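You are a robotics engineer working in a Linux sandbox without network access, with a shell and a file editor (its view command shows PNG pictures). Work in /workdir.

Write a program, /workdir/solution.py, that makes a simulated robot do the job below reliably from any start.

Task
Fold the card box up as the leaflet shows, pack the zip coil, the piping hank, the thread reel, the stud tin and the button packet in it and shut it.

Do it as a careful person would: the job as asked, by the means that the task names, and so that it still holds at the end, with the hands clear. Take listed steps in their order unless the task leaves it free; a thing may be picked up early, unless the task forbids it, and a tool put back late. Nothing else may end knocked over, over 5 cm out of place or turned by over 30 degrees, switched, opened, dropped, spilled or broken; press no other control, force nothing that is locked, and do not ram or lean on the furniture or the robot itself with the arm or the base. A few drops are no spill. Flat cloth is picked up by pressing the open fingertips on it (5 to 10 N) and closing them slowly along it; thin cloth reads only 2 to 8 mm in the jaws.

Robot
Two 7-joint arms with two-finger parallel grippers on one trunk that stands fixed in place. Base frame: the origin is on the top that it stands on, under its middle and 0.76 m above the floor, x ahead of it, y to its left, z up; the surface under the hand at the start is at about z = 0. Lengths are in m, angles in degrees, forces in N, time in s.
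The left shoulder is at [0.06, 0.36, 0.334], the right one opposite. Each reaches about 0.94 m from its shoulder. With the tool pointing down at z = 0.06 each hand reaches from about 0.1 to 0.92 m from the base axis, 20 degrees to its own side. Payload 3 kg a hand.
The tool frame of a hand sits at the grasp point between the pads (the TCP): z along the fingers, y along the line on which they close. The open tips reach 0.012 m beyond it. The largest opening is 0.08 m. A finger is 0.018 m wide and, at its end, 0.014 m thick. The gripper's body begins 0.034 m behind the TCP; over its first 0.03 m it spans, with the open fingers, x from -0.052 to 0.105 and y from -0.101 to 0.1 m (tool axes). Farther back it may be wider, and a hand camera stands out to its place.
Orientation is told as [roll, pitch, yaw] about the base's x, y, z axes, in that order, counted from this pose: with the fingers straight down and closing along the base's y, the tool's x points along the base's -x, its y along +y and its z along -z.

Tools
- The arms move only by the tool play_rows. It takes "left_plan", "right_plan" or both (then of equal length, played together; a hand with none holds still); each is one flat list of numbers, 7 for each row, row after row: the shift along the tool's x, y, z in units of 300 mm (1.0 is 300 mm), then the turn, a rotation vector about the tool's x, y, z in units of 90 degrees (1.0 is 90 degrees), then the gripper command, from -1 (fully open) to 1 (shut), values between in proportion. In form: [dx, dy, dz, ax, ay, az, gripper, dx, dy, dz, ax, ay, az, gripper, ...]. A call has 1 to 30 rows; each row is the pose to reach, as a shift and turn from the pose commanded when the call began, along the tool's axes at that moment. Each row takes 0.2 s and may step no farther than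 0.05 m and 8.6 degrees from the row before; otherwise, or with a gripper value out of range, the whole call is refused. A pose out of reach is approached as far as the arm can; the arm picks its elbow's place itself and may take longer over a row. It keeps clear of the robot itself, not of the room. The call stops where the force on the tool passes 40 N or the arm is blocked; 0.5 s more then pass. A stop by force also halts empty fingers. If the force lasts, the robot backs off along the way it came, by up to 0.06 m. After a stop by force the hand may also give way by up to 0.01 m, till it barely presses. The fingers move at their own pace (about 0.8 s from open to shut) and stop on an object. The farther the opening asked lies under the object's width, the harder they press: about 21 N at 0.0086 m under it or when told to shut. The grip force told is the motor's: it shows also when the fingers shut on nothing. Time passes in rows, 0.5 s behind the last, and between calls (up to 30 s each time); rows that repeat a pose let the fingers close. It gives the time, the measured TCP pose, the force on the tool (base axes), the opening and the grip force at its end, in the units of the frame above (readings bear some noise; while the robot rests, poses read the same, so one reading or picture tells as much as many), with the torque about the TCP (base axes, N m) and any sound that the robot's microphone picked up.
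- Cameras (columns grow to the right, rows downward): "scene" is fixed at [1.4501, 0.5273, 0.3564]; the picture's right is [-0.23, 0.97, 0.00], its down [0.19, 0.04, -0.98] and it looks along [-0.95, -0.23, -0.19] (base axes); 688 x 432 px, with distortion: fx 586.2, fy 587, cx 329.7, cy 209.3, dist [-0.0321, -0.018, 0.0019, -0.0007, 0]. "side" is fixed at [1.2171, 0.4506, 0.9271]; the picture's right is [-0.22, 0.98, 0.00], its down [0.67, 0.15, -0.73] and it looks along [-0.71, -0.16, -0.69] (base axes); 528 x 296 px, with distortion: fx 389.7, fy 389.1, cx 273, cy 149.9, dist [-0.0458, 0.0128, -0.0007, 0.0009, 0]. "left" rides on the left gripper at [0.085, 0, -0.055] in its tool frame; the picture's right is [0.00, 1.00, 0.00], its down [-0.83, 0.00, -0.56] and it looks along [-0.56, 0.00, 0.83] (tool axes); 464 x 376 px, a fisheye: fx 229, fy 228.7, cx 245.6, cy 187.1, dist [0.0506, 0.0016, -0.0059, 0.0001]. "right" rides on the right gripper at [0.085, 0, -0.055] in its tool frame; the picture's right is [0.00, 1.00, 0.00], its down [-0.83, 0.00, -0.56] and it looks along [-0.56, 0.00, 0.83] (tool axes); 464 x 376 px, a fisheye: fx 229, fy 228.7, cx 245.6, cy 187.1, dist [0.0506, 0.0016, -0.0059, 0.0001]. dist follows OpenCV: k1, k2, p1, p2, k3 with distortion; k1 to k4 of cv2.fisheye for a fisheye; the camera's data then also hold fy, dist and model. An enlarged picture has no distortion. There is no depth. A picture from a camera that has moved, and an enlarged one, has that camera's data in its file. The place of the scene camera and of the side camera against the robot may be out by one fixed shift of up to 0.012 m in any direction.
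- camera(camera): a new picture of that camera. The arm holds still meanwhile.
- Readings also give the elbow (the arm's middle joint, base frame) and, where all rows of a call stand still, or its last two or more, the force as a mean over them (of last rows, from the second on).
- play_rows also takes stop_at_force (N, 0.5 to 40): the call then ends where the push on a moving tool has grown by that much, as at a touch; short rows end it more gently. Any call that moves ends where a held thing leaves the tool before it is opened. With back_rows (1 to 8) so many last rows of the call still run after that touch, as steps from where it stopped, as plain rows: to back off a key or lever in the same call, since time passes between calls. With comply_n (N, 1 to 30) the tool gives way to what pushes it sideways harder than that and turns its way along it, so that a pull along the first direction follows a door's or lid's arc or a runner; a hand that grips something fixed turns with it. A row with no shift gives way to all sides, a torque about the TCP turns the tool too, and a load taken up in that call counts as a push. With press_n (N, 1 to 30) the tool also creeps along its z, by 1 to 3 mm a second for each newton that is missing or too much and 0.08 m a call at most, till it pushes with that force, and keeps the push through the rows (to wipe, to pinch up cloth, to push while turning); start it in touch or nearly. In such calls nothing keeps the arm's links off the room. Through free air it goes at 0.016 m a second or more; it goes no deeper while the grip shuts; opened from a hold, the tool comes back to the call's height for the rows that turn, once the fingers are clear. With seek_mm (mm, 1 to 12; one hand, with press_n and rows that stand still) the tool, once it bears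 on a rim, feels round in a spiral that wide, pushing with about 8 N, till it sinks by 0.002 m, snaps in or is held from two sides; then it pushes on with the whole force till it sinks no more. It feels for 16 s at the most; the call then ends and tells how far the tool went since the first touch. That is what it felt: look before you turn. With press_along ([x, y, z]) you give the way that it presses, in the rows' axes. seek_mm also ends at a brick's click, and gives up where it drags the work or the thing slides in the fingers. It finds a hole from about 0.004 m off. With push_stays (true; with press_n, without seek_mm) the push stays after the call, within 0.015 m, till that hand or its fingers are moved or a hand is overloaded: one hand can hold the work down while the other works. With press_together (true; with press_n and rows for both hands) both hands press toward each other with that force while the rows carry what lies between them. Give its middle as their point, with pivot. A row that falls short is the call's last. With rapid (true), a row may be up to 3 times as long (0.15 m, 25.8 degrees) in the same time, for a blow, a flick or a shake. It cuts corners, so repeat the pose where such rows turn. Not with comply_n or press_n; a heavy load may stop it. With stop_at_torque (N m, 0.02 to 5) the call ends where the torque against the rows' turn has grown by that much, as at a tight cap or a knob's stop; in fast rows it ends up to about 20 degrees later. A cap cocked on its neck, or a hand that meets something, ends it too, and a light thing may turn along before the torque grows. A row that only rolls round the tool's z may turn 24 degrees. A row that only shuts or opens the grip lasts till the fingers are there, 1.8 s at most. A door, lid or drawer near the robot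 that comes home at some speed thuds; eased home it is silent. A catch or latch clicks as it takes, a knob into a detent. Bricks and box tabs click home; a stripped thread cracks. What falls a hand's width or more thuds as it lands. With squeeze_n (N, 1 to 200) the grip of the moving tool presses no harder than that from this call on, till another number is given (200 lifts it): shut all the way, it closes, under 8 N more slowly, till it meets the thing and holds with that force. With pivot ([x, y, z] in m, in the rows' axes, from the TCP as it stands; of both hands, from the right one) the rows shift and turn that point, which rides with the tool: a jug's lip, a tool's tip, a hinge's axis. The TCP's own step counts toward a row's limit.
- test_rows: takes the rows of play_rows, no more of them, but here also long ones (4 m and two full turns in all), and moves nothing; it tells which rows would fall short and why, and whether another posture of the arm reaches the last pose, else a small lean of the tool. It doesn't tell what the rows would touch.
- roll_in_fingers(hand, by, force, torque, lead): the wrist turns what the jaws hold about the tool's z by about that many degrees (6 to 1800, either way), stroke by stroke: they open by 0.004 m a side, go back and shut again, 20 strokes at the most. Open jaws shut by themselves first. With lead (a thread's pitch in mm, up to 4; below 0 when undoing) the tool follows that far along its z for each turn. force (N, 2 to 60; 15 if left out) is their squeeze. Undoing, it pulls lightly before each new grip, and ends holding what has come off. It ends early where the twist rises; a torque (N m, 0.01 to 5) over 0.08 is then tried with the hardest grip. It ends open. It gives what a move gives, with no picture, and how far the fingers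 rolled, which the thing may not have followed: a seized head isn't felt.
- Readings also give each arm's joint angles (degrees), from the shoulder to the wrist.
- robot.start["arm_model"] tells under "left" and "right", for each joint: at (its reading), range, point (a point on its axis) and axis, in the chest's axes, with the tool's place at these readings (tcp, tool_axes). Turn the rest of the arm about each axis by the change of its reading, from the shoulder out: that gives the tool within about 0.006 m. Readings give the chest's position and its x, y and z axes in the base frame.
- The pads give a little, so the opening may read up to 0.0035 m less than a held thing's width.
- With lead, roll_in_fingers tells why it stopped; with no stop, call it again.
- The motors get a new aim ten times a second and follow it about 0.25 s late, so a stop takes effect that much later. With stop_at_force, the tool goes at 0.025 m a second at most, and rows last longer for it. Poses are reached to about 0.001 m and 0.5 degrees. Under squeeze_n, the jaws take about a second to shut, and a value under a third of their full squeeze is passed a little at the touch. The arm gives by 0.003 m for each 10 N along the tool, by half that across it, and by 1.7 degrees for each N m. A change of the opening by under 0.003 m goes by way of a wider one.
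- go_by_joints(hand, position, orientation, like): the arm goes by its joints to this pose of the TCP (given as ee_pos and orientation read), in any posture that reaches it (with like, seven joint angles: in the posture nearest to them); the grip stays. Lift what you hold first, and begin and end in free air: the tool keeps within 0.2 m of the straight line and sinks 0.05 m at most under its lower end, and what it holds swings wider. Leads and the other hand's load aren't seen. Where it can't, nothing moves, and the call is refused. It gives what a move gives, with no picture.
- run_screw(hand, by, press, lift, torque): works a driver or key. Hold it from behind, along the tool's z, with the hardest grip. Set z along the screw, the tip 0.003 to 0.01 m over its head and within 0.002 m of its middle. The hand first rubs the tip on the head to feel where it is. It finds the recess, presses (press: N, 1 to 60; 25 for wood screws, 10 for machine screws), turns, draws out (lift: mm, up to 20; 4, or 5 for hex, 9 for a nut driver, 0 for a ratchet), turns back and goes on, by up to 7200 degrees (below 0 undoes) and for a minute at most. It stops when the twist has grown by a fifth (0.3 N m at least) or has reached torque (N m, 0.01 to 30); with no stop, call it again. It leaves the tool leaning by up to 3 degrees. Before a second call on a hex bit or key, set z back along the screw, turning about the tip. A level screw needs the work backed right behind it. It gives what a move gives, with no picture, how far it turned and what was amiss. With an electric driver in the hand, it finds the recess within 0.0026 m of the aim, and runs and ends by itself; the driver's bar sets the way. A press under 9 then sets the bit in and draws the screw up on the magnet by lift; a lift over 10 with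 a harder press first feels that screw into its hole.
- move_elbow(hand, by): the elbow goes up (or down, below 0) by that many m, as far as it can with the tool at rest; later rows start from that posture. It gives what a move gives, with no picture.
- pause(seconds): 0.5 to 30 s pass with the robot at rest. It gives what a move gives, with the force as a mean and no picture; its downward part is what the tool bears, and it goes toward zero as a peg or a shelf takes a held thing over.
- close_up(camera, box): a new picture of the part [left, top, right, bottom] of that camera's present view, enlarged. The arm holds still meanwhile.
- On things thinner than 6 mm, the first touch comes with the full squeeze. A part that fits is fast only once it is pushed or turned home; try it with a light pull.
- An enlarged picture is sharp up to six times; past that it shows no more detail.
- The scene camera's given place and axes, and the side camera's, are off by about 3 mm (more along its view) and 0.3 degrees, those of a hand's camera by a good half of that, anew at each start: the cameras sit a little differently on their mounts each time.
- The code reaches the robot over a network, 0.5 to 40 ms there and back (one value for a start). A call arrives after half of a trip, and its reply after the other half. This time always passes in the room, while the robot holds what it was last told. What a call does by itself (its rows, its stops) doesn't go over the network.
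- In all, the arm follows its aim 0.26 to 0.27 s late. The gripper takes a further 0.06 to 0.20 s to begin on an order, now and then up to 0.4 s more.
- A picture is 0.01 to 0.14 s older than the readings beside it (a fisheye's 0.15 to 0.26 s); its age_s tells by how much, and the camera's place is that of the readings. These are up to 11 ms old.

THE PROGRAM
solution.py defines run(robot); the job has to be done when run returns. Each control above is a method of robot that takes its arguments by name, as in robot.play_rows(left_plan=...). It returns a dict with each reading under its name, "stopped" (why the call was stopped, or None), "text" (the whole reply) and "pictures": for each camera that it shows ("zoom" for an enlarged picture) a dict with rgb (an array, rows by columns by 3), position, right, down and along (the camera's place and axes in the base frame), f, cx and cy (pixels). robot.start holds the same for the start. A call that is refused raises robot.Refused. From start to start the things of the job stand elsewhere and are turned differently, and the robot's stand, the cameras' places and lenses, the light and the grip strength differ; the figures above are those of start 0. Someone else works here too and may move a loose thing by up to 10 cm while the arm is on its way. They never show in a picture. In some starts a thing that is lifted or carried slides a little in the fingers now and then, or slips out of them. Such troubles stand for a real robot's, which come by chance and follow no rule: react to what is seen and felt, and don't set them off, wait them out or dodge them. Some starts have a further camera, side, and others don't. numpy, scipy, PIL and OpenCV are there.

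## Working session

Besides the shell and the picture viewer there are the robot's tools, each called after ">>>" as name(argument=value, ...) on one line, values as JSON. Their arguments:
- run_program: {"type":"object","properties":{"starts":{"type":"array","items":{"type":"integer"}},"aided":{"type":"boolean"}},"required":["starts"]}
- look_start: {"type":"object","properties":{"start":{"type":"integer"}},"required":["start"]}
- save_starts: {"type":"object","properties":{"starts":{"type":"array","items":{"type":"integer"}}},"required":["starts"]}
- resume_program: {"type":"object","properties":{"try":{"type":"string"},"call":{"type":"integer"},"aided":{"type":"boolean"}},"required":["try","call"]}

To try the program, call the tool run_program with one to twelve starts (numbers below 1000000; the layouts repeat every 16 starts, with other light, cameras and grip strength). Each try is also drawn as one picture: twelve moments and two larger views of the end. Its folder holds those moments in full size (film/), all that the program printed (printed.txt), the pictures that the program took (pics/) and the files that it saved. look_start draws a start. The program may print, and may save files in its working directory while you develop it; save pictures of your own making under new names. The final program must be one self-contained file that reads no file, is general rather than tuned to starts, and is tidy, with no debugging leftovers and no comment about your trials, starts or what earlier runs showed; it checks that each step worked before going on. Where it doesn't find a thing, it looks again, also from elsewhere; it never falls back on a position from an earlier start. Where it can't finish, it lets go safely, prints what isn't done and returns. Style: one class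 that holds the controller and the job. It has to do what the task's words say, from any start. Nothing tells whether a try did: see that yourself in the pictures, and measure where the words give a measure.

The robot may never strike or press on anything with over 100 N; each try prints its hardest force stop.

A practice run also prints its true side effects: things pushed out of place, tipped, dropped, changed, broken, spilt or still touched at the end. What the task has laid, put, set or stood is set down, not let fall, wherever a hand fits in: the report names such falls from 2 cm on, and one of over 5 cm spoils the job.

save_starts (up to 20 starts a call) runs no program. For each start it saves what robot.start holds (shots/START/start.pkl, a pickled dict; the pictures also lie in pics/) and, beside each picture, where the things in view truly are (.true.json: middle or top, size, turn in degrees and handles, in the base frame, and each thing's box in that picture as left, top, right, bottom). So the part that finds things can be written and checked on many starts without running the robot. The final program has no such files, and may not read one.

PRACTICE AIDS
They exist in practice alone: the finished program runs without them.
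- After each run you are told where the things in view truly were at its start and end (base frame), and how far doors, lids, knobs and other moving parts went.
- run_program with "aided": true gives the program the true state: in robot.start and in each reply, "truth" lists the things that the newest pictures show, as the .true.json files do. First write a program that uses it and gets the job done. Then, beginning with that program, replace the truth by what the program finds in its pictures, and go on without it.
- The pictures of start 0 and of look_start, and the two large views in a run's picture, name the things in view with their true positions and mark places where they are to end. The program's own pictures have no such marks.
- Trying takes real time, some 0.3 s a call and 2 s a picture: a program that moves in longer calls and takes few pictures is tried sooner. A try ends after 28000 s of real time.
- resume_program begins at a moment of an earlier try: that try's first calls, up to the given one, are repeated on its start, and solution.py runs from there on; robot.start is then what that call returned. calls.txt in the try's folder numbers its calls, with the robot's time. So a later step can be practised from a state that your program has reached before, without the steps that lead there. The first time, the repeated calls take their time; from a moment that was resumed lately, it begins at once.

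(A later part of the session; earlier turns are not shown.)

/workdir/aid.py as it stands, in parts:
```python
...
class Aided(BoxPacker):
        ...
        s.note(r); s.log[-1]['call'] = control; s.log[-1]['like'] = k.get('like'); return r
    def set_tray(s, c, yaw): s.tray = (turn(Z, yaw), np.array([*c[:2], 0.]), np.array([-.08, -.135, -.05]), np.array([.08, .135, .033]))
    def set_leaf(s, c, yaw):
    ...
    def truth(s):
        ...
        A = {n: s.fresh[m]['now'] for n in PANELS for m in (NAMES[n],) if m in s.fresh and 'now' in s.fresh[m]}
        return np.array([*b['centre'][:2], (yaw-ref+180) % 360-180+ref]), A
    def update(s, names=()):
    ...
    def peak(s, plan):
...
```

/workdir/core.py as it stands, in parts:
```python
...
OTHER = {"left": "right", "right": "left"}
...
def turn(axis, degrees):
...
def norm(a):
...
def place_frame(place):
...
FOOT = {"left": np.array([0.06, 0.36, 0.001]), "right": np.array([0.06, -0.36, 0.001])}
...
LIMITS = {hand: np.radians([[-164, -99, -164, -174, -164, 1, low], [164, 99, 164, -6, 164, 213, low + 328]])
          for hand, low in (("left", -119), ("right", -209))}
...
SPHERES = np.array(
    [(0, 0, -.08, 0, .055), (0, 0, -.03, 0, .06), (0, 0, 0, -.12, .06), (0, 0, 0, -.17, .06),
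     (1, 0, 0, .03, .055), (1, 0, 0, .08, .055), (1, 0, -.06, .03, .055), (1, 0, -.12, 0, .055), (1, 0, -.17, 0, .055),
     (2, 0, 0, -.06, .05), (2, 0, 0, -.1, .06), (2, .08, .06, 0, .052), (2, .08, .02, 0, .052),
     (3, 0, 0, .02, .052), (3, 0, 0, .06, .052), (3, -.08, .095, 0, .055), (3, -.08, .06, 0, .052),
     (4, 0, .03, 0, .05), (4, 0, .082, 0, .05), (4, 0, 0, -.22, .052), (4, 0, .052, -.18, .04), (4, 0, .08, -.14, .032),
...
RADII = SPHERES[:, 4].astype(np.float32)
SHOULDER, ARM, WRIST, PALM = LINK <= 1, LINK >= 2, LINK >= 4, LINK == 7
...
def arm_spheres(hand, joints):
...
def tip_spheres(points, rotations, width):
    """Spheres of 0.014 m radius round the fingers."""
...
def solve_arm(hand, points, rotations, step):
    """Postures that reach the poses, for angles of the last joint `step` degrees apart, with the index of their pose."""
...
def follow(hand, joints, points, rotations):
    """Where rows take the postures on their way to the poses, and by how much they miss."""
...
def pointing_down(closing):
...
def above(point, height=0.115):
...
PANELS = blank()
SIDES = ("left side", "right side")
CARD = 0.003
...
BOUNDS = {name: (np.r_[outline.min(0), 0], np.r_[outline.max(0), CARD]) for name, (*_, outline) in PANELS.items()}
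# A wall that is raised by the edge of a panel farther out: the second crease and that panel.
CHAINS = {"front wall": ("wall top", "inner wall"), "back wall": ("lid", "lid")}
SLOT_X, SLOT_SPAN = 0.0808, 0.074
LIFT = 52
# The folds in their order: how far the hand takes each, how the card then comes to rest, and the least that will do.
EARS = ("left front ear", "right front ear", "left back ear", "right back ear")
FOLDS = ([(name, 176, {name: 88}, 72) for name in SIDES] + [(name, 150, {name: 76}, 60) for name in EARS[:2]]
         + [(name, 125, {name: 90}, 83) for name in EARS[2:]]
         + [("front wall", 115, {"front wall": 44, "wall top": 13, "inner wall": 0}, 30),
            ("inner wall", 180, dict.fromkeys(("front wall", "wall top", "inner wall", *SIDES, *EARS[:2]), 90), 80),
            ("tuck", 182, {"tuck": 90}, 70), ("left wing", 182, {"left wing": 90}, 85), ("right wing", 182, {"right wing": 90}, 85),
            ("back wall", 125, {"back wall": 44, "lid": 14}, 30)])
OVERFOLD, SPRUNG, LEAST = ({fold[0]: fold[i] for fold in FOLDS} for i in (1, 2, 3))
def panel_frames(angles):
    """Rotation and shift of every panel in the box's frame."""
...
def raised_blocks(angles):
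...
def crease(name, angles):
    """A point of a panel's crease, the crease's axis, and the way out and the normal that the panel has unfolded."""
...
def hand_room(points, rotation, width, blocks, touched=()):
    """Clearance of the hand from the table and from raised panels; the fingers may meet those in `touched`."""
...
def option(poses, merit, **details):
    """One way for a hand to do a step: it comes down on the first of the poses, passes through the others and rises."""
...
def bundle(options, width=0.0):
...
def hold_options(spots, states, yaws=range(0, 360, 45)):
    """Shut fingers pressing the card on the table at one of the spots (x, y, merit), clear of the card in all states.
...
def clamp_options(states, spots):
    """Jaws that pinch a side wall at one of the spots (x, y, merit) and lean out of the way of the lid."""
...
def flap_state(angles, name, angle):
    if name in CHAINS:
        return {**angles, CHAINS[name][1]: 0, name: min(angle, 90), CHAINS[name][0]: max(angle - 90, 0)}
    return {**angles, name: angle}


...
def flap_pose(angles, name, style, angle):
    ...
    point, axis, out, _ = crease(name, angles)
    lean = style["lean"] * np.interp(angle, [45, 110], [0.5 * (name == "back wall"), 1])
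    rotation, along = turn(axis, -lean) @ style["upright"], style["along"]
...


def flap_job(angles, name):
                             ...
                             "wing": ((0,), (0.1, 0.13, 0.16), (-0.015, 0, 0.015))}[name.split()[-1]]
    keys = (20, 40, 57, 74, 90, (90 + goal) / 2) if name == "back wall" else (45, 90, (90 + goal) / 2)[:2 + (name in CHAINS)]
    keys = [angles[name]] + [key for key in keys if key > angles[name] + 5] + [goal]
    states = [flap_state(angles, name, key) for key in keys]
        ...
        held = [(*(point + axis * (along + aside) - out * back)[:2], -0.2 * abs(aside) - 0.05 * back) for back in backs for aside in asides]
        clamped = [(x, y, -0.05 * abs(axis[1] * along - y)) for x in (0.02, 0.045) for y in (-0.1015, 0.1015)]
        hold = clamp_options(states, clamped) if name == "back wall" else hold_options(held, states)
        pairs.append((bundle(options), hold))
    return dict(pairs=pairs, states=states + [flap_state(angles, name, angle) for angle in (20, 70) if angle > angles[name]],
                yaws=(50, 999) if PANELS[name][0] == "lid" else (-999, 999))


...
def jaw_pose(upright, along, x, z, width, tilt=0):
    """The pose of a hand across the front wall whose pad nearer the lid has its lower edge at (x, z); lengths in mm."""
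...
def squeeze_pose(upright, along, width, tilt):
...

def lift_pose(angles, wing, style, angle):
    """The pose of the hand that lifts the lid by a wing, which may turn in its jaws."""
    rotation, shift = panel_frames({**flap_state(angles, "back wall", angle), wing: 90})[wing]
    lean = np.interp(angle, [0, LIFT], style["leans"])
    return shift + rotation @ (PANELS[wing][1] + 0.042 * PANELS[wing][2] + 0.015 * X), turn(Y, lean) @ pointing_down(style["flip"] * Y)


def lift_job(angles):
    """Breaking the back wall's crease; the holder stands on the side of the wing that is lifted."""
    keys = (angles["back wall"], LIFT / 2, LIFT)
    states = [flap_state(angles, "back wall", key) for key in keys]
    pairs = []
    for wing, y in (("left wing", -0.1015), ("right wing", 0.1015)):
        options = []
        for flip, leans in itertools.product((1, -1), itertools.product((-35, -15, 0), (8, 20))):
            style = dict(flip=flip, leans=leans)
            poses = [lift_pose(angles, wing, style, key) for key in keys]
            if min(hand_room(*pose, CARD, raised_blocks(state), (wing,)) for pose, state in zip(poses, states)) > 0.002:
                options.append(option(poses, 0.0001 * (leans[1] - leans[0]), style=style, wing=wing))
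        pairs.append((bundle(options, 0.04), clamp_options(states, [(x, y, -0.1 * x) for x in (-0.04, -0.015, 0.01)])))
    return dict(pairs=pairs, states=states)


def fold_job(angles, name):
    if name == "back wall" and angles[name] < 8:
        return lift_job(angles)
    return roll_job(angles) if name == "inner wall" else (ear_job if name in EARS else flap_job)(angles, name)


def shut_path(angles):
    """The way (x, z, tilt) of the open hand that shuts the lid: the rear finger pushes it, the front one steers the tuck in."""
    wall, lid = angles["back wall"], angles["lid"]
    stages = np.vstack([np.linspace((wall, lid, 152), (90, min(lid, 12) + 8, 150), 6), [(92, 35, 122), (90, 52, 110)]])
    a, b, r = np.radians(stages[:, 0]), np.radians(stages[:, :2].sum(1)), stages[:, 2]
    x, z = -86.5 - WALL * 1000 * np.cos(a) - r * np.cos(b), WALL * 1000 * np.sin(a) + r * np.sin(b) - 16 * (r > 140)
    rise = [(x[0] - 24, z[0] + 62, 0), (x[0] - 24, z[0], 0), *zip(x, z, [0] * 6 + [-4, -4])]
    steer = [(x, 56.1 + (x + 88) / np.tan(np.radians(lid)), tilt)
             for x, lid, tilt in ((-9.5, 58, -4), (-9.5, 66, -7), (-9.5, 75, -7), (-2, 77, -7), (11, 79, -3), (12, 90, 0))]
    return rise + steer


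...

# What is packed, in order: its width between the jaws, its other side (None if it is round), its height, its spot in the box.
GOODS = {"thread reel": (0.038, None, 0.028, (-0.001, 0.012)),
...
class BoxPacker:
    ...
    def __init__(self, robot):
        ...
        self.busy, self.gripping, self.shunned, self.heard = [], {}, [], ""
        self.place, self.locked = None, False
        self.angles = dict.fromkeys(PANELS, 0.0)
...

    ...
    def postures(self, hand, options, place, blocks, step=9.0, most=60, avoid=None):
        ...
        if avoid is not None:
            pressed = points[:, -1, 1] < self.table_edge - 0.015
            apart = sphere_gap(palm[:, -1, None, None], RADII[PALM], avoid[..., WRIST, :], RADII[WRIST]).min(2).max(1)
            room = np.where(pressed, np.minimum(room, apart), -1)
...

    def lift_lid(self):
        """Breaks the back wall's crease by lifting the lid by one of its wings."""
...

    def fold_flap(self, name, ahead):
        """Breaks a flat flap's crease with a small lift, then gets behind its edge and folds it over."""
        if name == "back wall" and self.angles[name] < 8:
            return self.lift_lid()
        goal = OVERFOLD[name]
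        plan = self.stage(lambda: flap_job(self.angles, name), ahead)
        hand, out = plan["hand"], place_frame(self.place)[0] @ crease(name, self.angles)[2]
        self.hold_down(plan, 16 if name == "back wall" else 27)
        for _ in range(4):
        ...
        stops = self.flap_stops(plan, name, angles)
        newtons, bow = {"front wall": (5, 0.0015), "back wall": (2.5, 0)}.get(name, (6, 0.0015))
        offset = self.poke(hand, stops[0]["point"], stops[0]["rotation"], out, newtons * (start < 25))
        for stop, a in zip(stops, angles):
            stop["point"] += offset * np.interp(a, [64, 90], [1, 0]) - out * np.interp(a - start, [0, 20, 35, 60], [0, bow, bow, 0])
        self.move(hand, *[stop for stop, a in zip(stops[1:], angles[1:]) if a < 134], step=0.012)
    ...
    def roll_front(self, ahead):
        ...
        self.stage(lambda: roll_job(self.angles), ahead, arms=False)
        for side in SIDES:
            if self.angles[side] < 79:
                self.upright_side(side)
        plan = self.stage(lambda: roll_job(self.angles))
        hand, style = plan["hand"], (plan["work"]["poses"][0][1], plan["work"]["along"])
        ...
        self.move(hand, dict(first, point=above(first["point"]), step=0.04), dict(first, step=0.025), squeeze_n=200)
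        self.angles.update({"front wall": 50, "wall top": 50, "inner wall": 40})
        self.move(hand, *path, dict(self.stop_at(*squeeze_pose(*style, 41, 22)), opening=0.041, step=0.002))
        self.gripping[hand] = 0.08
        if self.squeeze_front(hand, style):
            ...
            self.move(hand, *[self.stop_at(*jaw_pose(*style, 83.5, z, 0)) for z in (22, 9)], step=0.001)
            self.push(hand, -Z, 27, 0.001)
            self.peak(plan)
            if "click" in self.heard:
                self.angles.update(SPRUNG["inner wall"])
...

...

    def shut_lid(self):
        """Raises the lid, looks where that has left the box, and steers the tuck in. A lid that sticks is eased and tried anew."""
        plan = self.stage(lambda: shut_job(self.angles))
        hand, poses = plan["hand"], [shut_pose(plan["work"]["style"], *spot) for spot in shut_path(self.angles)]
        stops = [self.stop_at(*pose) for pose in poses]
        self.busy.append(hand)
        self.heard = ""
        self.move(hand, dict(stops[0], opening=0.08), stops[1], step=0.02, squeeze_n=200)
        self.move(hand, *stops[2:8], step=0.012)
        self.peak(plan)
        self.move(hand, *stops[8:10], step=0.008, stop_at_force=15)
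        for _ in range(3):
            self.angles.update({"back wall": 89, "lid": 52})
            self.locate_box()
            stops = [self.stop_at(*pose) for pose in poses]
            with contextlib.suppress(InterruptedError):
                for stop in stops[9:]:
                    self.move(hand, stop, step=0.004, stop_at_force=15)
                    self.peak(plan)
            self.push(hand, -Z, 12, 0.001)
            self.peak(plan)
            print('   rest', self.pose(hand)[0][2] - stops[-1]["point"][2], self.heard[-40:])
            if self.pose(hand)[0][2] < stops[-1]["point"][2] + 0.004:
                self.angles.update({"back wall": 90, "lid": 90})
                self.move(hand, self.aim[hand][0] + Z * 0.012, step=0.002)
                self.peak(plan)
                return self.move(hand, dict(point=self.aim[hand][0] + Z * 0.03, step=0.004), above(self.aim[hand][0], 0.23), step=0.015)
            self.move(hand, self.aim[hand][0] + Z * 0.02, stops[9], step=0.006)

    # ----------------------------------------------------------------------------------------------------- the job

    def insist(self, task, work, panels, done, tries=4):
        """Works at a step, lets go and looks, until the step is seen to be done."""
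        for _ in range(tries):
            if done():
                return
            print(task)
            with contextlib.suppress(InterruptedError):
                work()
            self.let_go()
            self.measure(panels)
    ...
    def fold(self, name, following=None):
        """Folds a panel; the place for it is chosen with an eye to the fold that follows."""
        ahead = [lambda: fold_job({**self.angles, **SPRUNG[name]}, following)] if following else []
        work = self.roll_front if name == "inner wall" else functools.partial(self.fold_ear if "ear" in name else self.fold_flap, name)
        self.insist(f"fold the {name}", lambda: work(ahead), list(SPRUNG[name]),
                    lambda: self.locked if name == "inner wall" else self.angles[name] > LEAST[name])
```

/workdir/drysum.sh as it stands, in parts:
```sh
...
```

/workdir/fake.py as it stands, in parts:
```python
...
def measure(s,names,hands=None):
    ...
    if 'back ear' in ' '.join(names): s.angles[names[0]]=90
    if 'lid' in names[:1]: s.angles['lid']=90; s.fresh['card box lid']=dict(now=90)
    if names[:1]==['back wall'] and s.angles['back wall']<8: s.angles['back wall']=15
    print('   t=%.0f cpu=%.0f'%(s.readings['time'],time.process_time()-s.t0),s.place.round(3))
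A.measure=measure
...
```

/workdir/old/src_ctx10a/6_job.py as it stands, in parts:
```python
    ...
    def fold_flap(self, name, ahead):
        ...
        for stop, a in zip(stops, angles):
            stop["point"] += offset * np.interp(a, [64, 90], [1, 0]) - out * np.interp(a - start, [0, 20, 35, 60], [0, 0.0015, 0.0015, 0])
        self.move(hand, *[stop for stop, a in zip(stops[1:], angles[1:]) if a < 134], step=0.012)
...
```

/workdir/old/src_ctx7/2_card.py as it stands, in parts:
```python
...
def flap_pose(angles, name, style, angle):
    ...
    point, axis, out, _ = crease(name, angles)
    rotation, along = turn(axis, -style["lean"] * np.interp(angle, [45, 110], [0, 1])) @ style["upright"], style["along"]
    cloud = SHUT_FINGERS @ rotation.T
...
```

```bash
cd /workdir && mkdir -p old/src_ctx11a && cp src/*.py aid.py e_main.py fake.py old/src_ctx11a/ && python3 - <<'EOF'
import re
p='src/2_card.py'; s=open(p).read()
s=s.replace('''# A wall that is raised by the edge of a panel farther out: the second crease and that panel.
CHAINS = {"front wall": ("wall top", "inner wall"), "back wall": ("lid", "lid")}
SLOT_X, SLOT_SPAN = 0.0808, 0.074
LIFT = 52
''','''# The front wall is raised by the edge of a panel farther out: the second crease and that panel.
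CHAINS = {"front wall": ("wall top", "inner wall")}
SLOT_X, SLOT_SPAN = 0.0808, 0.074
''')
s=s.replace('''# The folds in their order: how far the hand takes each, how the card then comes to rest, and the least that will do.
EARS = ("left front ear", "right front ear", "left back ear", "right back ear")
''','''EARS = ("left front ear", "right front ear", "left back ear", "right back ear")
# The folds in their order: how far the hand takes each, how the card then comes to rest, and the least that will do.
# The tuck is left springy, since it is its pressure on the inner wall that keeps the lid shut.
''')
s=s.replace('''("tuck", 182, {"tuck": 90}, 70)''','''("tuck", 118, {"tuck": 60}, 50)''')
s=s.replace('''("back wall", 125, {"back wall": 44, "lid": 14}, 30)''','''("back wall", 74, {"back wall": 24}, 18)''')
s=s.replace('''np.interp(angle, [45, 110], [0.5 * (name == "back wall"), 1])''','''np.interp(angle, [45, 110], [0, 1])''')
s=s.replace('''    keys = (20, 40, 57, 74, 90, (90 + goal) / 2) if name == "back wall" else (45, 90, (90 + goal) / 2)[:2 + (name in CHAINS)]
''','''    keys = (45, 90, (90 + goal) / 2)[:2 + (name in CHAINS)]
''')
s=s.replace('''        clamped = [(x, y, -0.05 * abs(axis[1] * along - y)) for x in (0.02, 0.045) for y in (-0.1015, 0.1015)]
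        hold = clamp_options(states, clamped) if name == "back wall" else hold_options(held, states)
        pairs.append((bundle(options), hold))
''','''        pairs.append((bundle(options), hold_options(held, states)))
''')
a=s.index('def lift_pose'); b=s.index('# What is packed')
s=s[:a]+'''def lift_pose(angles, wing, style, angle):
    """The pose of the hand that lifts the lid by a wing, which may turn in its jaws."""
    rotation, shift = panel_frames({**angles, "back wall": angle, "lid": 0, wing: 90})[wing]
    lean = np.interp(angle, [0, OVERFOLD["back wall"]], style["leans"])
    return shift + rotation @ (PANELS[wing][1] + 0.042 * PANELS[wing][2] + 0.015 * X), turn(Y, lean) @ pointing_down(style["flip"] * Y)


def lift_job(angles):
    """Raising the back wall with the lid; the holder stands on the side of the wing that is lifted."""
    keys = np.linspace(angles["back wall"], OVERFOLD["back wall"], 4)
    states = [{**angles, "back wall": key} for key in keys]
    pairs = []
    for wing, y in (("left wing", -0.1015), ("right wing", 0.1015)):
        options = []
        for flip, leans in itertools.product((1, -1), itertools.product((-30, -15, 0), (29, 36))):
            style = dict(flip=flip, leans=leans)
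            poses = [lift_pose(angles, wing, style, key) for key in keys]
            if min(hand_room(*pose, CARD, raised_blocks(state), (wing,)) for pose, state in zip(poses, states)) > 0.002:
                options.append(option(poses + poses[1:2], 0.0001 * (leans[1] - leans[0]), style=style, wing=wing))
        pairs.append((bundle(options, 0.04), clamp_options(states, [(x, y, -0.1 * x) for x in (-0.015, 0.01, 0.035, 0.055)])))
    return dict(pairs=pairs, states=states)


def fold_job(angles, name):
    special = {"inner wall": roll_job, "back wall": lift_job}
    return special[name](angles) if name in special else (ear_job if name in EARS else flap_job)(angles, name)


def lid_spot(wall, lid, tilt, radius, ahead, up):
    """Where (x, z, tilt) the open hand is when its point so far ahead of the rear pad and up meets the lid at a radius."""
    rotation, shift = panel_frames({"back wall": wall, "lid": lid})["lid"]
    x, _, z = 1000 * shift + rotation @ (-139.5 - radius, 0, 0) - turn(Y, -tilt) @ (ahead, 0, up)
    return x, max(z, 6), tilt


def hook_spot(lid, x=-89.5, z=44):
    """Where the open hand is whose rear finger backs the back wall while its front finger keeps the lid at an angle."""
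    a = np.radians(lid)
    return x, z, 90 - lid + np.degrees(np.arcsin((1.5 + (54.5 - z) * np.sin(a) + (x + 86.5) * np.cos(a)) / 80))


def raising_path():
    """The end of the hand's body raises lid and back wall; then the front finger breaks the lid's crease."""
    path = []
    for wall in np.linspace(18, 90, 19):
        tilt = np.clip(1.1 * (wall - 21), 0, 43)
        radius, up = (165.5, 66) if wall + tilt < 90 else (np.interp(wall + tilt, [90, 133], [146, 128]), 47)
        path.append(lid_spot(wall, 0, tilt, radius, 140, up))
    return [(path[0][0] - 12, *path[0][1:])] + path + [lid_spot(90, lid, 43, 62, 94.5, 0) for lid in range(6, 43, 6)]


RAISING = raising_path()
LOWERING = [hook_spot(lid, *spot) for lid, spot in zip((50, 57, 65), np.linspace(RAISING[-1][:2], hook_spot(65)[:2], 4)[1:])]
# The other hand first keeps the box from sliding, then pushes the tuck's edge over the inner wall with the end of its body.
BRACING = [(126, 14, 0), (112.5, 14, 0)]
TUCKING = [(182, 45, 0)] + [(122.7 + 50.5 * np.sin(a), max(62.6 + 50.5 * np.cos(a), 13.2), 0) for a in np.radians(np.linspace(113, 168, 8))]


def shut_pose(style, x, z, tilt):
    return jaw_pose(*style, x, z, 80, tilt)


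def shut_job(angles):
    pairs = []
    for along in (0, -35, 35):
        styles = [(pointing_down(flip * X), along) for flip in (1, -1)]
        pair = []
        for spots in ([RAISING[i] for i in (0, 6, 11, 19, -1)] + [hook_spot(65), hook_spot(76)], [BRACING[1], TUCKING[0], TUCKING[-1]]):
            poses = [[shut_pose(style, *spot) for spot in spots] for style in styles]
            pair.append(bundle([dict(poses=[(above(p[0][0], 0.175 if spots[0][0] < 0 else 0.115), p[0][1])] + p, style=style,
                                     merit=-0.0001 * abs(along)) for p, style in zip(poses, styles)], 0.08))
        pairs.append(pair)
    return dict(pairs=pairs, pressed=-0.06, states=[angles] + [{**angles, "back wall": wall, "lid": lid} for wall, lid in ((55, 0), (90, 0), (90, 42))])


'''+s[b:]
open(p,'w').write(s)

p='src/6_job.py'; s=open(p).read()
s=s.replace('''        if name in CHAINS:
            shares = {"wall top": 0.52, "inner wall": 0.46} if name == "front wall" else {"lid": 0.76}
            self.angles.update(flap_state(self.angles, name, self.angles[name] + sum(k * self.angles[n] for n, k in shares.items())))
''','''        if name in CHAINS:
            bend = 0.52 * self.angles["wall top"] + 0.46 * self.angles["inner wall"]
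            self.angles.update(flap_state(self.angles, name, self.angles[name] + bend))
''')
a=s.index('    def lift_lid'); b=s.index('    def fold_flap')
s=s[:a]+'''    def lift_lid(self, ahead):
        """Raises the back wall by lifting the lid by one of its wings."""
        plan = self.stage(lambda: lift_job(self.angles), ahead)
        hand, goal = plan["hand"], OVERFOLD["back wall"]
        self.hold_down(plan, 22)
        angles = np.r_[np.linspace(self.angles["back wall"], goal, 29), np.linspace(goal, 28, 12)]
        stops = [self.stop_at(*lift_pose(self.angles, plan["work"]["wing"], plan["work"]["style"], angle)) for angle in angles]
        self.move(hand, dict(stops[0], point=above(stops[0]["point"]), opening=0.04), stops[0], step=0.025, squeeze_n=200)
        if self.take(hand, squeeze=12) > 0.001:
            self.move(hand, *stops[1:29])
            self.angles.update(SPRUNG["back wall"])
            self.peak(plan)
            self.move(hand, *stops[29:])

'''+s[b:]
s=s.replace('''        if name == "back wall" and self.angles[name] < 8:
            return self.lift_lid()
''','')
s=s.replace('''self.hold_down(plan, 16 if name == "back wall" else 27)''','''self.hold_down(plan, 27)''')
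s=s.replace('''        newtons, bow = {"front wall": (5, 0.0015), "back wall": (2.5, 0)}.get(name, (6, 0.0015))
        offset = self.poke(hand, stops[0]["point"], stops[0]["rotation"], out, newtons * (start < 25))
''','''        offset = self.poke(hand, stops[0]["point"], stops[0]["rotation"], out, (5 if name in CHAINS else 6) * (start < 25))
''')
s=s.replace('[0, bow, bow, 0])','[0, 0.0015, 0.0015, 0])')
s=s.replace('''        for side in SIDES:
            if self.angles[side] < 79:
                self.upright_side(side)
''','''        for side in SIDES:
            self.upright_side(side)
''')
s=s.replace('''        self.angles.update({"front wall": 50, "wall top": 50, "inner wall": 40})
        self.move(hand, *path, dict(self.stop_at(*squeeze_pose(*style, 41, 22)), opening=0.041, step=0.002))
''','''        if self.angles["wall top"] + self.angles["inner wall"] < 60:
            self.angles.update({"front wall": 45, "wall top": 30, "inner wall": 8})
            self.move(hand, *path[:-5])
            print('   top', self.pose(hand)[0][2], self.force(hand))
            self.peak(plan)
            self.rolls += 1
            if self.pose(hand)[0][2] > 0.0721 + 0.0005 * self.rolls:
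                return self.move(hand, *path[-7:1:-1], step=0.012)
            path = path[-5:]
        self.angles.update({"front wall": 50, "wall top": 50, "inner wall": 40})
        self.move(hand, *path, dict(self.stop_at(*squeeze_pose(*style, 41, 22)), opening=0.041, step=0.002))
''')
s=s.replace('''            self.push(hand, -Z, 27, 0.001)
            self.peak(plan)
''','''            for newtons in (27, 35):
                if "click" not in self.heard or newtons < 30:
                    self.push(hand, -Z, newtons, 0.001)
            self.peak(plan)
''')
a=s.index('    def shut_lid'); b=s.index('    # ----------------------------------------------------------------------------------------------------- the job')
s=s[:a]+'''    def shut_lid(self):
        """One hand raises the lid and lowers it; the other braces the box and then pushes the tuck in."""
        plan = self.stage(lambda: shut_job(self.angles))
        hand, helper = plan["hand"], OTHER[plan["hand"]]
        self.busy += [hand, helper]

        def go(who, spots, step, **options):
            style = plan["work" if who == hand else "hold"]["style"]
            self.move(who, *[self.stop_at(*shut_pose(style, *spot)) for spot in spots], step=step, **options)

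        for who in (helper, hand):
            self.move(who, dict(opening=0.08), squeeze_n=200)
        go(helper, BRACING[:1], 0.025)
        go(helper, BRACING[1:], 0.004)
        go(hand, RAISING[:1], 0.025)
        go(hand, RAISING[1:12], 0.008)
        self.peak(plan)
        go(hand, RAISING[12:20], 0.012)
        self.peak(plan)
        self.angles.update({"back wall": 37, "lid": 20})
        go(hand, RAISING[20:], 0.003)
        self.peak(plan)
        go(helper, [(TUCKING[0][0], *BRACING[0][1:]), TUCKING[0]], 0.015)
        go(hand, LOWERING, 0.004)
        for _ in range(3):
            self.peak(plan)
            go(helper, TUCKING[1:], 0.005)
            self.peak(plan)
            go(hand, [hook_spot(lid) for lid in range(67, 77, 2)] + [hook_spot(76)], 0.002)
            self.peak(plan)
            print('   tuck', self.force(hand), self.force(helper))
            go(helper, [(TUCKING[0][0], *TUCKING[-1][1:])], 0.01)
            with contextlib.suppress(InterruptedError):
                go(hand, [hook_spot(lid, -91) for lid in range(78, 91, 2)], 0.002, stop_at_force=14)
            self.push(hand, -Z, 10, 0.001)
            self.peak(plan)
            proud = self.pose(hand)[0][2] - shut_pose(plan["work"]["style"], *hook_spot(90, -91))[0][2]
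            print('   rest', proud, self.heard[-40:])
            if proud < 0.004:
                self.angles.update({"back wall": 90, "lid": 90})
                self.move(hand, self.aim[hand][0] + self.aim[hand][1] @ Z * -0.02, step=0.003)
                return self.peak(plan)
            go(hand, [hook_spot(lid) for lid in (76, 70, 65)], 0.004)
            go(helper, TUCKING[:1], 0.015)

'''+s[b:]
s=s.replace('''        ahead = [lambda: fold_job({**self.angles, **SPRUNG[name]}, following)] if following else []
        work = self.roll_front if name == "inner wall" else functools.partial(self.fold_ear if "ear" in name else self.fold_flap, name)
''','''        ahead = [lambda: fold_job({**self.angles, **SPRUNG[name]}, following) if following else shut_job({**self.angles, **SPRUNG[name]})]
        special = {"inner wall": self.roll_front, "back wall": self.lift_lid}
        work = special.get(name) or functools.partial(self.fold_ear if name in EARS else self.fold_flap, name)
''')
open(p,'w').write(s)

p='src/4_motion.py'; s=open(p).read()
s=s.replace("self.place, self.locked = None, False","self.place, self.locked, self.rolls = None, False, 0")
s=s.replace('''            pressed = points[:, -1, 1] < self.table_edge - 0.015
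''','''            pressed = (points[:, -1, 1] < self.table_edge - 0.015) | (options["width"] == 0.08)
''')
open(p,'w').write(s)

p='aid.py'; s=open(p).read()
s=s.replace("np.array([.08, .135, .033]))","np.array([.08, .135, .033 if getattr(s, 'goods', 1) else .013]))")
s=s.replace('''        return np.array([*b['centre'][:2], (yaw''','''        if 'back wall' not in A and 'pivot' in s.fresh.get('card box lid', {}):
            d = turn(Z, yaw).T @ (np.array(s.fresh['card box lid']['pivot']) - [*b['centre'][:2], 0]); A['back wall'] = np.degrees(np.arctan2(d[2]-.0015, -.0865-d[0]))
        return np.array([*b['centre'][:2], (yaw''')
open(p,'w').write(s)
p='fake.py'; s=open(p).read()
s=s.replace("    if names[:1]==['back wall'] and s.angles['back wall']<8: s.angles['back wall']=15\n","")
s=s.replace("    if 'lid' in names[:1]:","    if not s.goods: s.set_tray(s.tray[1],np.degrees(np.arctan2(s.tray[0][1,0],s.tray[0][0,0])))\n    if 'lid' in names[:1]:")
open(p,'w').write(s)
EOF
cat src/[1-8]*.py > core.py; cat > t.py <<'EOF'
from core import *
np.set_printoptions(suppress=True,precision=1,linewidth=150)
print(np.array(RAISING)); print(np.array(LOWERING)); print(np.array(TUCKING)); print(hook_spot(76),hook_spot(90,-91))
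A=dict.fromkeys(PANELS,0.0)
for n in OVERFOLD:
    if n!='back wall': A.update(SPRUNG[n])
j=lift_job(A)
for w,h in j['pairs']: print([o['style'] for o in w['options']], [(o['poses'][1][0][0], np.degrees(np.arcsin(-o['poses'][1][1][0,2])).round()) for o in h['options']][::2])
import lk,glob
L=lk.load(sorted(glob.glob('runs/071_start12/look*.pkl'))[-8]); print(L['tag'], L['truth'].get('card box lid'), L['truth'].get('card box'))
EOF
python3 t.py
```

```text
[[-446.8    6.     0. ]
 [-434.8    6.     0. ]
 [-428.4   13.3    1.1]
 [-416.6   16.8    5.5]
 [-403.    20.4    9.9]
 [-387.8   23.9   14.3]
 [-371.1   27.4   18.7]
 [-352.8   31.    23.1]
 [-333.1   34.4   27.5]
 [-312.1   37.9   31.9]
 [-289.6   40.8   36.3]
 [-266.8   39.5   40.7]
 [-248.6   41.1   43. ]
 [-235.9   45.6   43. ]
 [-223.    49.1   43. ]
 [-210.    51.7   43. ]
 [-197.    53.3   43. ]
 [-184.    54.    43. ]
 [-171.1   53.8   43. ]
 [-158.3   52.6   43. ]
 [-150.6   51.9   43. ]
 [-144.2   51.    43. ]
 [-137.9   49.5   43. ]
 [-131.8   47.3   43. ]
 [-125.9   44.5   43. ]
 [-120.4   41.1   43. ]
 [-115.2   37.1   43. ]]
[[-106.7   39.4   40.1]
 [ -98.1   41.7   37.2]
 [ -89.5   44.    32. ]]
[[182.   45.    0. ]
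 [169.2  42.9   0. ]
 [166.1  36.7   0. ]
 [162.1  31.    0. ]
 [157.4  25.9   0. ]
 [152.1  21.5   0. ]
 [146.2  17.9   0. ]
 [139.9  15.1   0. ]
 [133.2  13.2   0. ]]
(-89.5, 44, np.float64(21.87597759404547)) (-91, 44, np.float64(8.626926558678639))
[{'flip': 1, 'leans': (-30, 36)}, {'flip': 1, 'leans': (-15, 36)}, {'flip': 1, 'leans': (0, 36)}] [(np.float64(-0.015), np.float64(15.0)), (np.float64(-0.015), np.float64(15.0)), (np.float64(0.01), np.float64(-0.0)), (np.float64(0.01), np.float64(-0.0)), (np.float64(0.01), np.float64(30.0)), (np.float64(0.035), np.float64(15.0)), (np.float64(0.035), np.float64(-0.0)), (np.float64(0.035), np.float64(30.0)), (np.float64(0.055), np.float64(15.0)), (np.float64(0.055), np.float64(-0.0)), (np.float64(0.055), np.float64(30.0))]
[{'flip': 1, 'leans': (-30, 36)}, {'flip': 1, 'leans': (-15, 36)}, {'flip': 1, 'leans': (0, 36)}] [(np.float64(-0.015), np.float64(15.0)), (np.float64(-0.015), np.float64(15.0)), (np.float64(0.01), np.float64(-0.0)), (np.float64(0.01), np.float64(-0.0)), (np.float64(0.01), np.float64(30.0)), (np.float64(0.035), np.float64(15.0)), (np.float64(0.035), np.float64(-0.0)), (np.float64(0.035), np.float64(30.0)), (np.float64(0.055), np.float64(15.0)), (np.float64(0.055), np.float64(-0.0)), (np.float64(0.055), np.float64(30.0))]
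peak {'name': 'card box lid', 'centre': [0.427, 0.344, 0.074], 'moves': 'turns', 'axis': [-0.95, 0.31, 0.0], 'pivot': [0.403, 0.269, 0.054], 'now': 80.0, 'shut_open': [90.0, 0.0]} {'name': 'card box', 'centre': [0.431, 0.354, 0.002], 'size': [0.203, 0.173, 0.003], 'yaw': 162.0, 'tilt': 0, 'foot_top_z': [0.0, 0.003]}
```

```bash
cd /workdir && sed -i 's/itertools.product((-30, -15, 0), (29, 36))/itertools.product((-30, -15, 0), (34, 42))/' src/2_card.py && ls w/f && python3 - <<'EOF'
import re,json,glob
P={}
for f in glob.glob('w/f/*.txt'):
    t=open(f).read()
    if 'fold the back wall' in t:
        m=re.findall(r't=\d+ cpu=\d+ \[(.*)\]',t[:t.index('fold the back wall')])[-1]
        P[int(f[4:-4])]=[float(x) for x in m.split()]
print(sorted(P.items())); json.dump(P,open('w/places_bw.json','w'))
EOF
cat > e_tail.py <<'EOF'
def run(robot):
    import traceback, sys
    b = Aided(robot); b.update(); b.find_goods(); P = json.load(open('w/places_bw.json')); b.place = np.array(P.get(sys.argv[1], [.3, .3, 90.]))
    for n in OVERFOLD:
        if n != 'back wall': b.angles.update(SPRUNG[n])
    b.locked = True
    b.take_postures({h: PARKED[h][0] for h in HANDS})
    b.fold('back wall'); b.pack_all()
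    b.insist('shut', b.shut_lid, ['lid', 'back wall'], lambda: b.angles['lid'] > 84, 2)
EOF
cat > drytail.sh <<'EOF'
#!/bin/sh
export OMP_NUM_THREADS=1 OPENBLAS_NUM_THREADS=1
cat src/[1-8]*.py aid.py e_tail.py > dry.py; rm -f w/f/*
echo ${@:-0 1 2 3 4 5 7 8 9 10 11 12 13 14 15} | tr ' ' '\n' | xargs -P ${P:-2} -I{} sh -c 'timeout 500 python3 -u fake.py {} > w/f/{}.txt 2>&1'
EOF
chmod +x drytail.sh; cp -r w/f w/f_old; time ./drytail.sh 0 3 8 12; tail -n 40 w/f/0.txt; ./drysum.sh
```

```text
0.txt
11.txt
12.txt
8.txt
[(0, [0.315, 0.355, 96.0]), (8, [0.33, 0.34, 96.0]), (11, [0.33, 0.49, 138.0]), (12, [0.255, 0.415, 120.0])]
fold the back wall
Traceback (most recent call last):
  File "/workdir/fake.py", line 45, in <module>
    S.FULL=len(sys.argv)>2; S.run(Fake(int(sys.argv[1])))
                            ~~~~~^^^^^^^^^^^^^^^^^^^^^^^^
  File "/workdir/dry.py", line 1543, in run
    b.fold('back wall'); b.pack_all()
    ~~~~~~^^^^^^^^^^^^^
  File "/workdir/dry.py", line 1448, in fold
    self.insist(f"fold the {name}", lambda: work(ahead), list(SPRUNG[name]),
    ~~~~~~~~~~~^^^^^^^^^^^^^^^^^^^^^^^^^^^^^^^^^^^^^^^^^^^^^^^^^^^^^^^^^^^^^
  File "/workdir/dry.py", line 1437, in insist
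    work()
    ~~~~^^
  File "/workdir/dry.py", line 1448, in <lambda>
    self.insist(f"fold the {name}", lambda: work(ahead), list(SPRUNG[name]),
                                            ~~~~^^^^^^^
  File "/workdir/dry.py", line 1202, in lift_lid
    plan = self.stage(lambda: lift_job(self.angles), ahead)
  File "/workdir/dry.py", line 1529, in stage
    p = super().stage(*a, **k); ori = lambda R: Rotation.from_matrix(R@DOWN).as_euler('xyz', degrees=True).round()
  File "/workdir/dry.py", line 1149, in stage
    raise RuntimeError("no place was found at which both hands reach the box")
RuntimeError: no place was found at which both hands reach the box
0 slides 0 OOR 0 minclear | fold the back wall RuntimeError: no place was found at which both hands reach the box
3 slides 2 t=158 cpu=16 [ 0. OOR 0 minclear 006 013 015 | shut RuntimeError: no place was found at which both hands reach the box
8 slides 0 OOR 0 minclear | fold the back wall RuntimeError: no place was found at which both hands reach the box
12 slides 0 OOR 0 minclear | fold the back wall RuntimeError: no place was found at which both hands reach the box
real	0m25.933s
user	0m46.141s
sys	0m4.409s
```

```bash
cd /workdir && cat > feas.py <<'EOF'
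import sys,time,numpy as np
sys.argv=sys.argv[:]; import fake; S=fake.S
from dry import *
np.set_printoptions(suppress=True,precision=3,linewidth=170)
def setup(i,upto=None):
    b=S.Aided(fake.Fake(i)); b.update(); b.find_goods()
    for n in OVERFOLD:
        if n==upto: break
        b.angles.update(SPRUNG[n])
    return b
def scan(b,job,step=(.03,.03,12),show=12,yaws=(-180,180),lim=400):
    rim=np.unique(np.vstack([card_rim(s) for s in job['states']+[b.angles]]).round(4),axis=0)
    P=np.stack(np.meshgrid(np.arange(.15,.47,step[0]),np.arange(.1,.54,step[1]),np.arange(*yaws,step[2]),indexing='ij'),-1).reshape(-1,3)
    ok=(b.room_for_box(P,rim)>.007)&b.supported(job,P); P=P[ok]
    if len(P)>lim: P=P[np.random.default_rng(0).permutation(len(P))[:lim]]
    R=[]; t=time.time()
    for p in P:
        pl=b.plan_job(job,p)
        if pl: R.append((pl['clear'],p,pl))
    R.sort(key=lambda r:-r[0]); print(len(P),'of',ok.sum(),'places',len(R),'feasible, %.0fs'%(time.time()-t),'yaws',sorted({int(r[1][2]) for r in R}))
    for c,p,pl in R[:show]: print('  %.3f'%c,p,pl['hand'],{k:(v if k!='style' or isinstance(v,dict) else (v[0][0,1],v[1])) for k,v in pl['work'].items() if k not in('poses','merit')})
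    return P,R
EOF
cat > t.py <<'EOF'
from feas import *
b=setup(0,'back wall'); scan(b,lift_job(b.angles))
b=setup(0); b.goods={}; b.update(); b.set_tray(b.tray[1],np.degrees(np.arctan2(b.tray[0][1,0],b.tray[0][0,0]))); scan(b,shut_job(b.angles))
EOF
export OMP_NUM_THREADS=1 OPENBLAS_NUM_THREADS=1; python3 t.py
```

```text
208 of 208 places 7 feasible, 10s yaws [-108, -96, -84]
  0.014 [  0.3    0.28 -96.  ] left {'style': {'flip': 1, 'leans': (-30, 34)}, 'wing': 'right wing'}
  0.014 [   0.33    0.28 -108.  ] left {'style': {'flip': 1, 'leans': (-30, 34)}, 'wing': 'right wing'}
  0.006 [  0.33   0.22 -96.  ] left {'style': {'flip': 1, 'leans': (-30, 34)}, 'wing': 'right wing'}
  0.004 [  0.3    0.31 -96.  ] left {'style': {'flip': 1, 'leans': (-30, 34)}, 'wing': 'right wing'}
  0.003 [  0.33   0.31 -84.  ] left {'style': {'flip': 1, 'leans': (-30, 34)}, 'wing': 'right wing'}
  0.002 [  0.3    0.16 -96.  ] left {'style': {'flip': 1, 'leans': (-15, 34)}, 'wing': 'right wing'}
  0.002 [   0.27    0.31 -108.  ] left {'style': {'flip': 1, 'leans': (-15, 34)}, 'wing': 'right wing'}
400 of 567 places 0 feasible, 22s yaws []
```

```bash
cd /workdir && cat >> feas.py <<'EOF'
def why(b,job,P,show=10):
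    n=np.zeros((2,3),int); out=[]
    for p in P:
        blocks=b.card_blocks(p,job['states'],.075)
        for k,h in enumerate(HANDS):
            best=[-9,-9,-9]
            for w,hold in job['pairs']:
                f=b.postures(h,w,p,blocks); g=b.postures(OTHER[h],hold,p,blocks) if hold else None
                if f is not None: best[0]=max(best[0],f[0].max())
                if g is not None: best[1]=max(best[1],g[0].max())
                if f is not None and g is not None:
                    pl=b.plan_hand(h,w,hold,p,job['states'])
                    if pl: best[2]=max(best[2],pl['clear'])
            n[k]+=np.array(best)>0
            if best[0]>0: out.append((best[2],best[1],best[0],h,p))
    print('work/partner/both feasible by hand',n.tolist())
    for o in sorted(out,key=lambda o:(-o[0],-o[1]))[:show]: print('  ',np.array(o[:3]),o[3],o[4])
def places(b,job,yaws,lim=80,step=(.03,.03,12)):
    rim=np.unique(np.vstack([card_rim(s) for s in job['states']+[b.angles]]).round(4),axis=0)
    P=np.stack(np.meshgrid(np.arange(.15,.47,step[0]),np.arange(.1,.54,step[1]),np.arange(*yaws,step[2]),indexing='ij'),-1).reshape(-1,3)
    P=P[(b.room_for_box(P,rim)>.007)&b.supported(job,P)]; print(len(P),'places',sorted(set(P[:,2])))
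    return P[np.random.default_rng(0).permutation(len(P))[:lim]]
def emptied(b): b.goods={}; b.set_tray(b.tray[1],np.degrees(np.arctan2(b.tray[0][1,0],b.tray[0][0,0]))); return b
EOF
cat > t.py <<'EOF'
from feas import *
b=setup(0,'back wall'); j=lift_job(b.angles); why(b,j,places(b,j,(0,180)))
b=emptied(setup(0)); j=shut_job(b.angles); why(b,j,places(b,j,(-180,180),200),20)
EOF
export OMP_NUM_THREADS=1 OPENBLAS_NUM_THREADS=1; python3 t.py
```

```text
75 places [np.float64(0.0), np.float64(12.0), np.float64(24.0), np.float64(36.0), np.float64(48.0), np.float64(60.0), np.float64(72.0), np.float64(84.0), np.float64(96.0), np.float64(108.0)]
work/partner/both feasible by hand [[5, 29, 0], [8, 75, 0]]
   [-0.045  0.018  0.009] right [ 0.3   0.31 48.  ]
   [-0.046  0.018  0.009] right [ 0.3   0.34 48.  ]
   [-0.071  0.018  0.009] right [ 0.33  0.28 24.  ]
   [-0.073  0.018  0.009] right [ 0.33  0.31 36.  ]
   [-0.075  0.018  0.009] right [ 0.33  0.31 48.  ]
   [-0.081  0.018  0.009] right [ 0.33  0.34 48.  ]
   [-0.088  0.018  0.009] right [ 0.27  0.34 60.  ]
   [-9.     0.018  0.003] right [ 0.33  0.22 12.  ]
   [-9.     0.018  0.001] left [ 0.3   0.34 72.  ]
   [-9.    -9.     0.012] left [  0.27   0.43 108.  ]
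567 places [np.float64(-180.0), np.float64(-168.0), np.float64(-156.0), np.float64(-144.0), np.float64(-132.0), np.float64(-120.0), np.float64(-108.0), np.float64(-96.0), np.float64(-84.0), np.float64(-72.0), np.float64(-60.0), np.float64(-48.0), np.float64(-12.0), np.float64(0.0), np.float64(12.0), np.float64(24.0), np.float64(36.0), np.float64(48.0), np.float64(60.0), np.float64(72.0), np.float64(84.0), np.float64(96.0), np.float64(108.0), np.float64(120.0), np.float64(132.0), np.float64(144.0), np.float64(156.0), np.float64(168.0)]
work/partner/both feasible by hand [[0, 42, 0], [0, 42, 0]]
```

```bash
cd /workdir && cat >> feas.py <<'EOF'
def trace(b,hand,options,place,states,step=9.):
    blocks=b.card_blocks(place,states,.075); frame,origin=place_frame(np.array(place))
    for o in options['options']:
        pts=np.array([origin+frame@p for p,_ in o['poses']]); R=np.array([frame@r for _,r in o['poses']])
        palm=pts[:,None]+SPHERES[PALM,1:4]@np.swapaxes(R,-1,-2)
        print('palm',b.room_for_spheres(palm,RADII[PALM]),'tips',b.room_for_spheres(tip_spheres(pts,R,options['width']),.012)); print(' wrist',norm(pts-.207*R[...,2]-FOOT[hand]-.333*Z))
        q,_=solve_arm(hand,pts[:1],R[:1],step); low,high=LIMITS[hand]; alive=np.ones(len(q),bool)
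        for k in range(len(pts)):
            if not len(q): print('  no posture'); break
            q,miss=follow(hand,q,np.repeat(pts[k:k+1],len(q),0),np.repeat(R[k:k+1],len(q),0))
            slack=np.minimum(q-low,high-q); slack[:,3]=np.minimum(2*slack[:,3],-.6-q[:,3]); sl=.15*(slack.min(1)-.06)
            r0=b.room_for_arm(hand,arm_spheres(hand,q),()); r1=b.room_for_arm(hand,arm_spheres(hand,q),blocks)
            print('  ',k,pts[k],'alive',alive.sum(),'miss',(alive&(miss>.003)).sum(),'limit',(alive&(sl<0)).sum(),np.bincount(slack[alive&(sl<0)].argmin(1),minlength=7),'room',(alive&(r0<0)).sum(),'card',(alive&(r1<0)&(r0>0)).sum())
            alive&=(miss<.003)&(sl>0)&(r1>0)
            if not alive.any(): break
EOF
cat > t.py <<'EOF'
from feas import *
b=emptied(setup(0)); j=shut_job(b.angles)
trace(b,'left',j['pairs'][0][0],(.3,.28,-96),j['states'])
trace(b,'left',j['pairs'][0][0],(.4,.28,-96),j['states'])
trace(b,'right',j['pairs'][0][0],(.35,.37,48),j['states'])
EOF
export OMP_NUM_THREADS=1 OPENBLAS_NUM_THREADS=1; python3 t.py
```

```text
palm [0.06  0.06  0.108 0.167 0.117 0.099 0.088 0.086] tips [0.101 0.101 0.166 0.173 0.133 0.128 0.129 0.131]
 wrist [0.433 0.444 0.436 0.421 0.346 0.325 0.286 0.269]
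   0 [0.343 0.685 0.175] alive 1 miss 0 limit 1 [0 0 0 0 0 0 1] room 0 card 0
palm [0.06  0.06  0.108 0.15  0.073 0.05  0.036 0.033] tips [0.101 0.101 0.166 0.173 0.133 0.128 0.129 0.131]
 wrist [0.433 0.444 0.436 0.421 0.346 0.325 0.286 0.269]
   0 [0.343 0.685 0.175] alive 4 miss 0 limit 0 [0 0 0 0 0 0 0] room 0 card 0
   1 [0.343 0.685 0.018] alive 4 miss 3 limit 1 [0 0 1 0 0 0 0] room 0 card 0
   2 [0.335 0.615 0.052] alive 1 miss 0 limit 0 [0 0 0 0 0 0 0] room 0 card 0
   3 [0.326 0.523 0.075] alive 1 miss 0 limit 0 [0 0 0 0 0 0 0] room 0 card 0
   4 [0.314 0.417 0.089] alive 1 miss 0 limit 0 [0 0 0 0 0 0 0] room 0 card 0
   5 [0.31  0.374 0.073] alive 1 miss 0 limit 0 [0 0 0 0 0 0 0] room 0 card 1
palm [0.06  0.06  0.108 0.154 0.101 0.08  0.083 0.089] tips [0.101 0.101 0.166 0.131 0.09  0.079 0.081 0.082]
 wrist [0.504 0.513 0.507 0.493 0.429 0.411 0.378 0.365]
   0 [0.443 0.685 0.175] alive 3 miss 0 limit 2 [0 0 0 0 0 0 2] room 0 card 0
   1 [0.443 0.685 0.018] alive 1 miss 0 limit 0 [0 0 0 0 0 0 0] room 0 card 0
   2 [0.435 0.615 0.052] alive 1 miss 0 limit 0 [0 0 0 0 0 0 0] room 0 card 0
   3 [0.426 0.523 0.075] alive 1 miss 0 limit 0 [0 0 0 0 0 0 0] room 0 card 0
   4 [0.414 0.417 0.089] alive 1 miss 0 limit 0 [0 0 0 0 0 0 0] room 0 card 0
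   5 [0.41  0.374 0.073] alive 1 miss 0 limit 0 [0 0 0 0 0 0 0] room 0 card 1
palm [0.06  0.06  0.108 0.16  0.111 0.082 0.083 0.09 ] tips [0.101 0.101 0.166 0.131 0.09  0.079 0.081 0.082]
 wrist [0.504 0.513 0.507 0.493 0.429 0.411 0.378 0.365]
   0 [0.443 0.685 0.175] alive 6 miss 0 limit 0 [0 0 0 0 0 0 0] room 0 card 0
   1 [0.443 0.685 0.018] alive 6 miss 0 limit 0 [0 0 0 0 0 0 0] room 0 card 0
   2 [0.435 0.615 0.052] alive 6 miss 0 limit 0 [0 0 0 0 0 0 0] room 0 card 0
   3 [0.426 0.523 0.075] alive 6 miss 0 limit 0 [0 0 0 0 0 0 0] room 0 card 0
   4 [0.414 0.417 0.089] alive 6 miss 0 limit 0 [0 0 0 0 0 0 0] room 0 card 0
   5 [0.41  0.374 0.073] alive 6 miss 0 limit 0 [0 0 0 0 0 0 0] room 0 card 6
palm [-0.016 -0.068 -0.02   0.018 -0.004  0.009  0.033  0.043] tips [ 0.018 -0.032  0.034  0.09   0.09   0.097  0.106  0.108]
 wrist [0.431 0.442 0.439 0.461 0.541 0.581 0.633 0.665]
   0 [0.078 0.068 0.175] alive 1 miss 0 limit 0 [0 0 0 0 0 0 0] room 1 card 0
palm [-0.016 -0.068 -0.02   0.058  0.049  0.06   0.076  0.078] tips [ 0.018 -0.032  0.034  0.09   0.09   0.097  0.106  0.108]
 wrist [0.431 0.442 0.439 0.461 0.541 0.581 0.633 0.665]
   0 [0.078 0.068 0.175] alive 3 miss 0 limit 0 [0 0 0 0 0 0 0] room 3 card 0
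```

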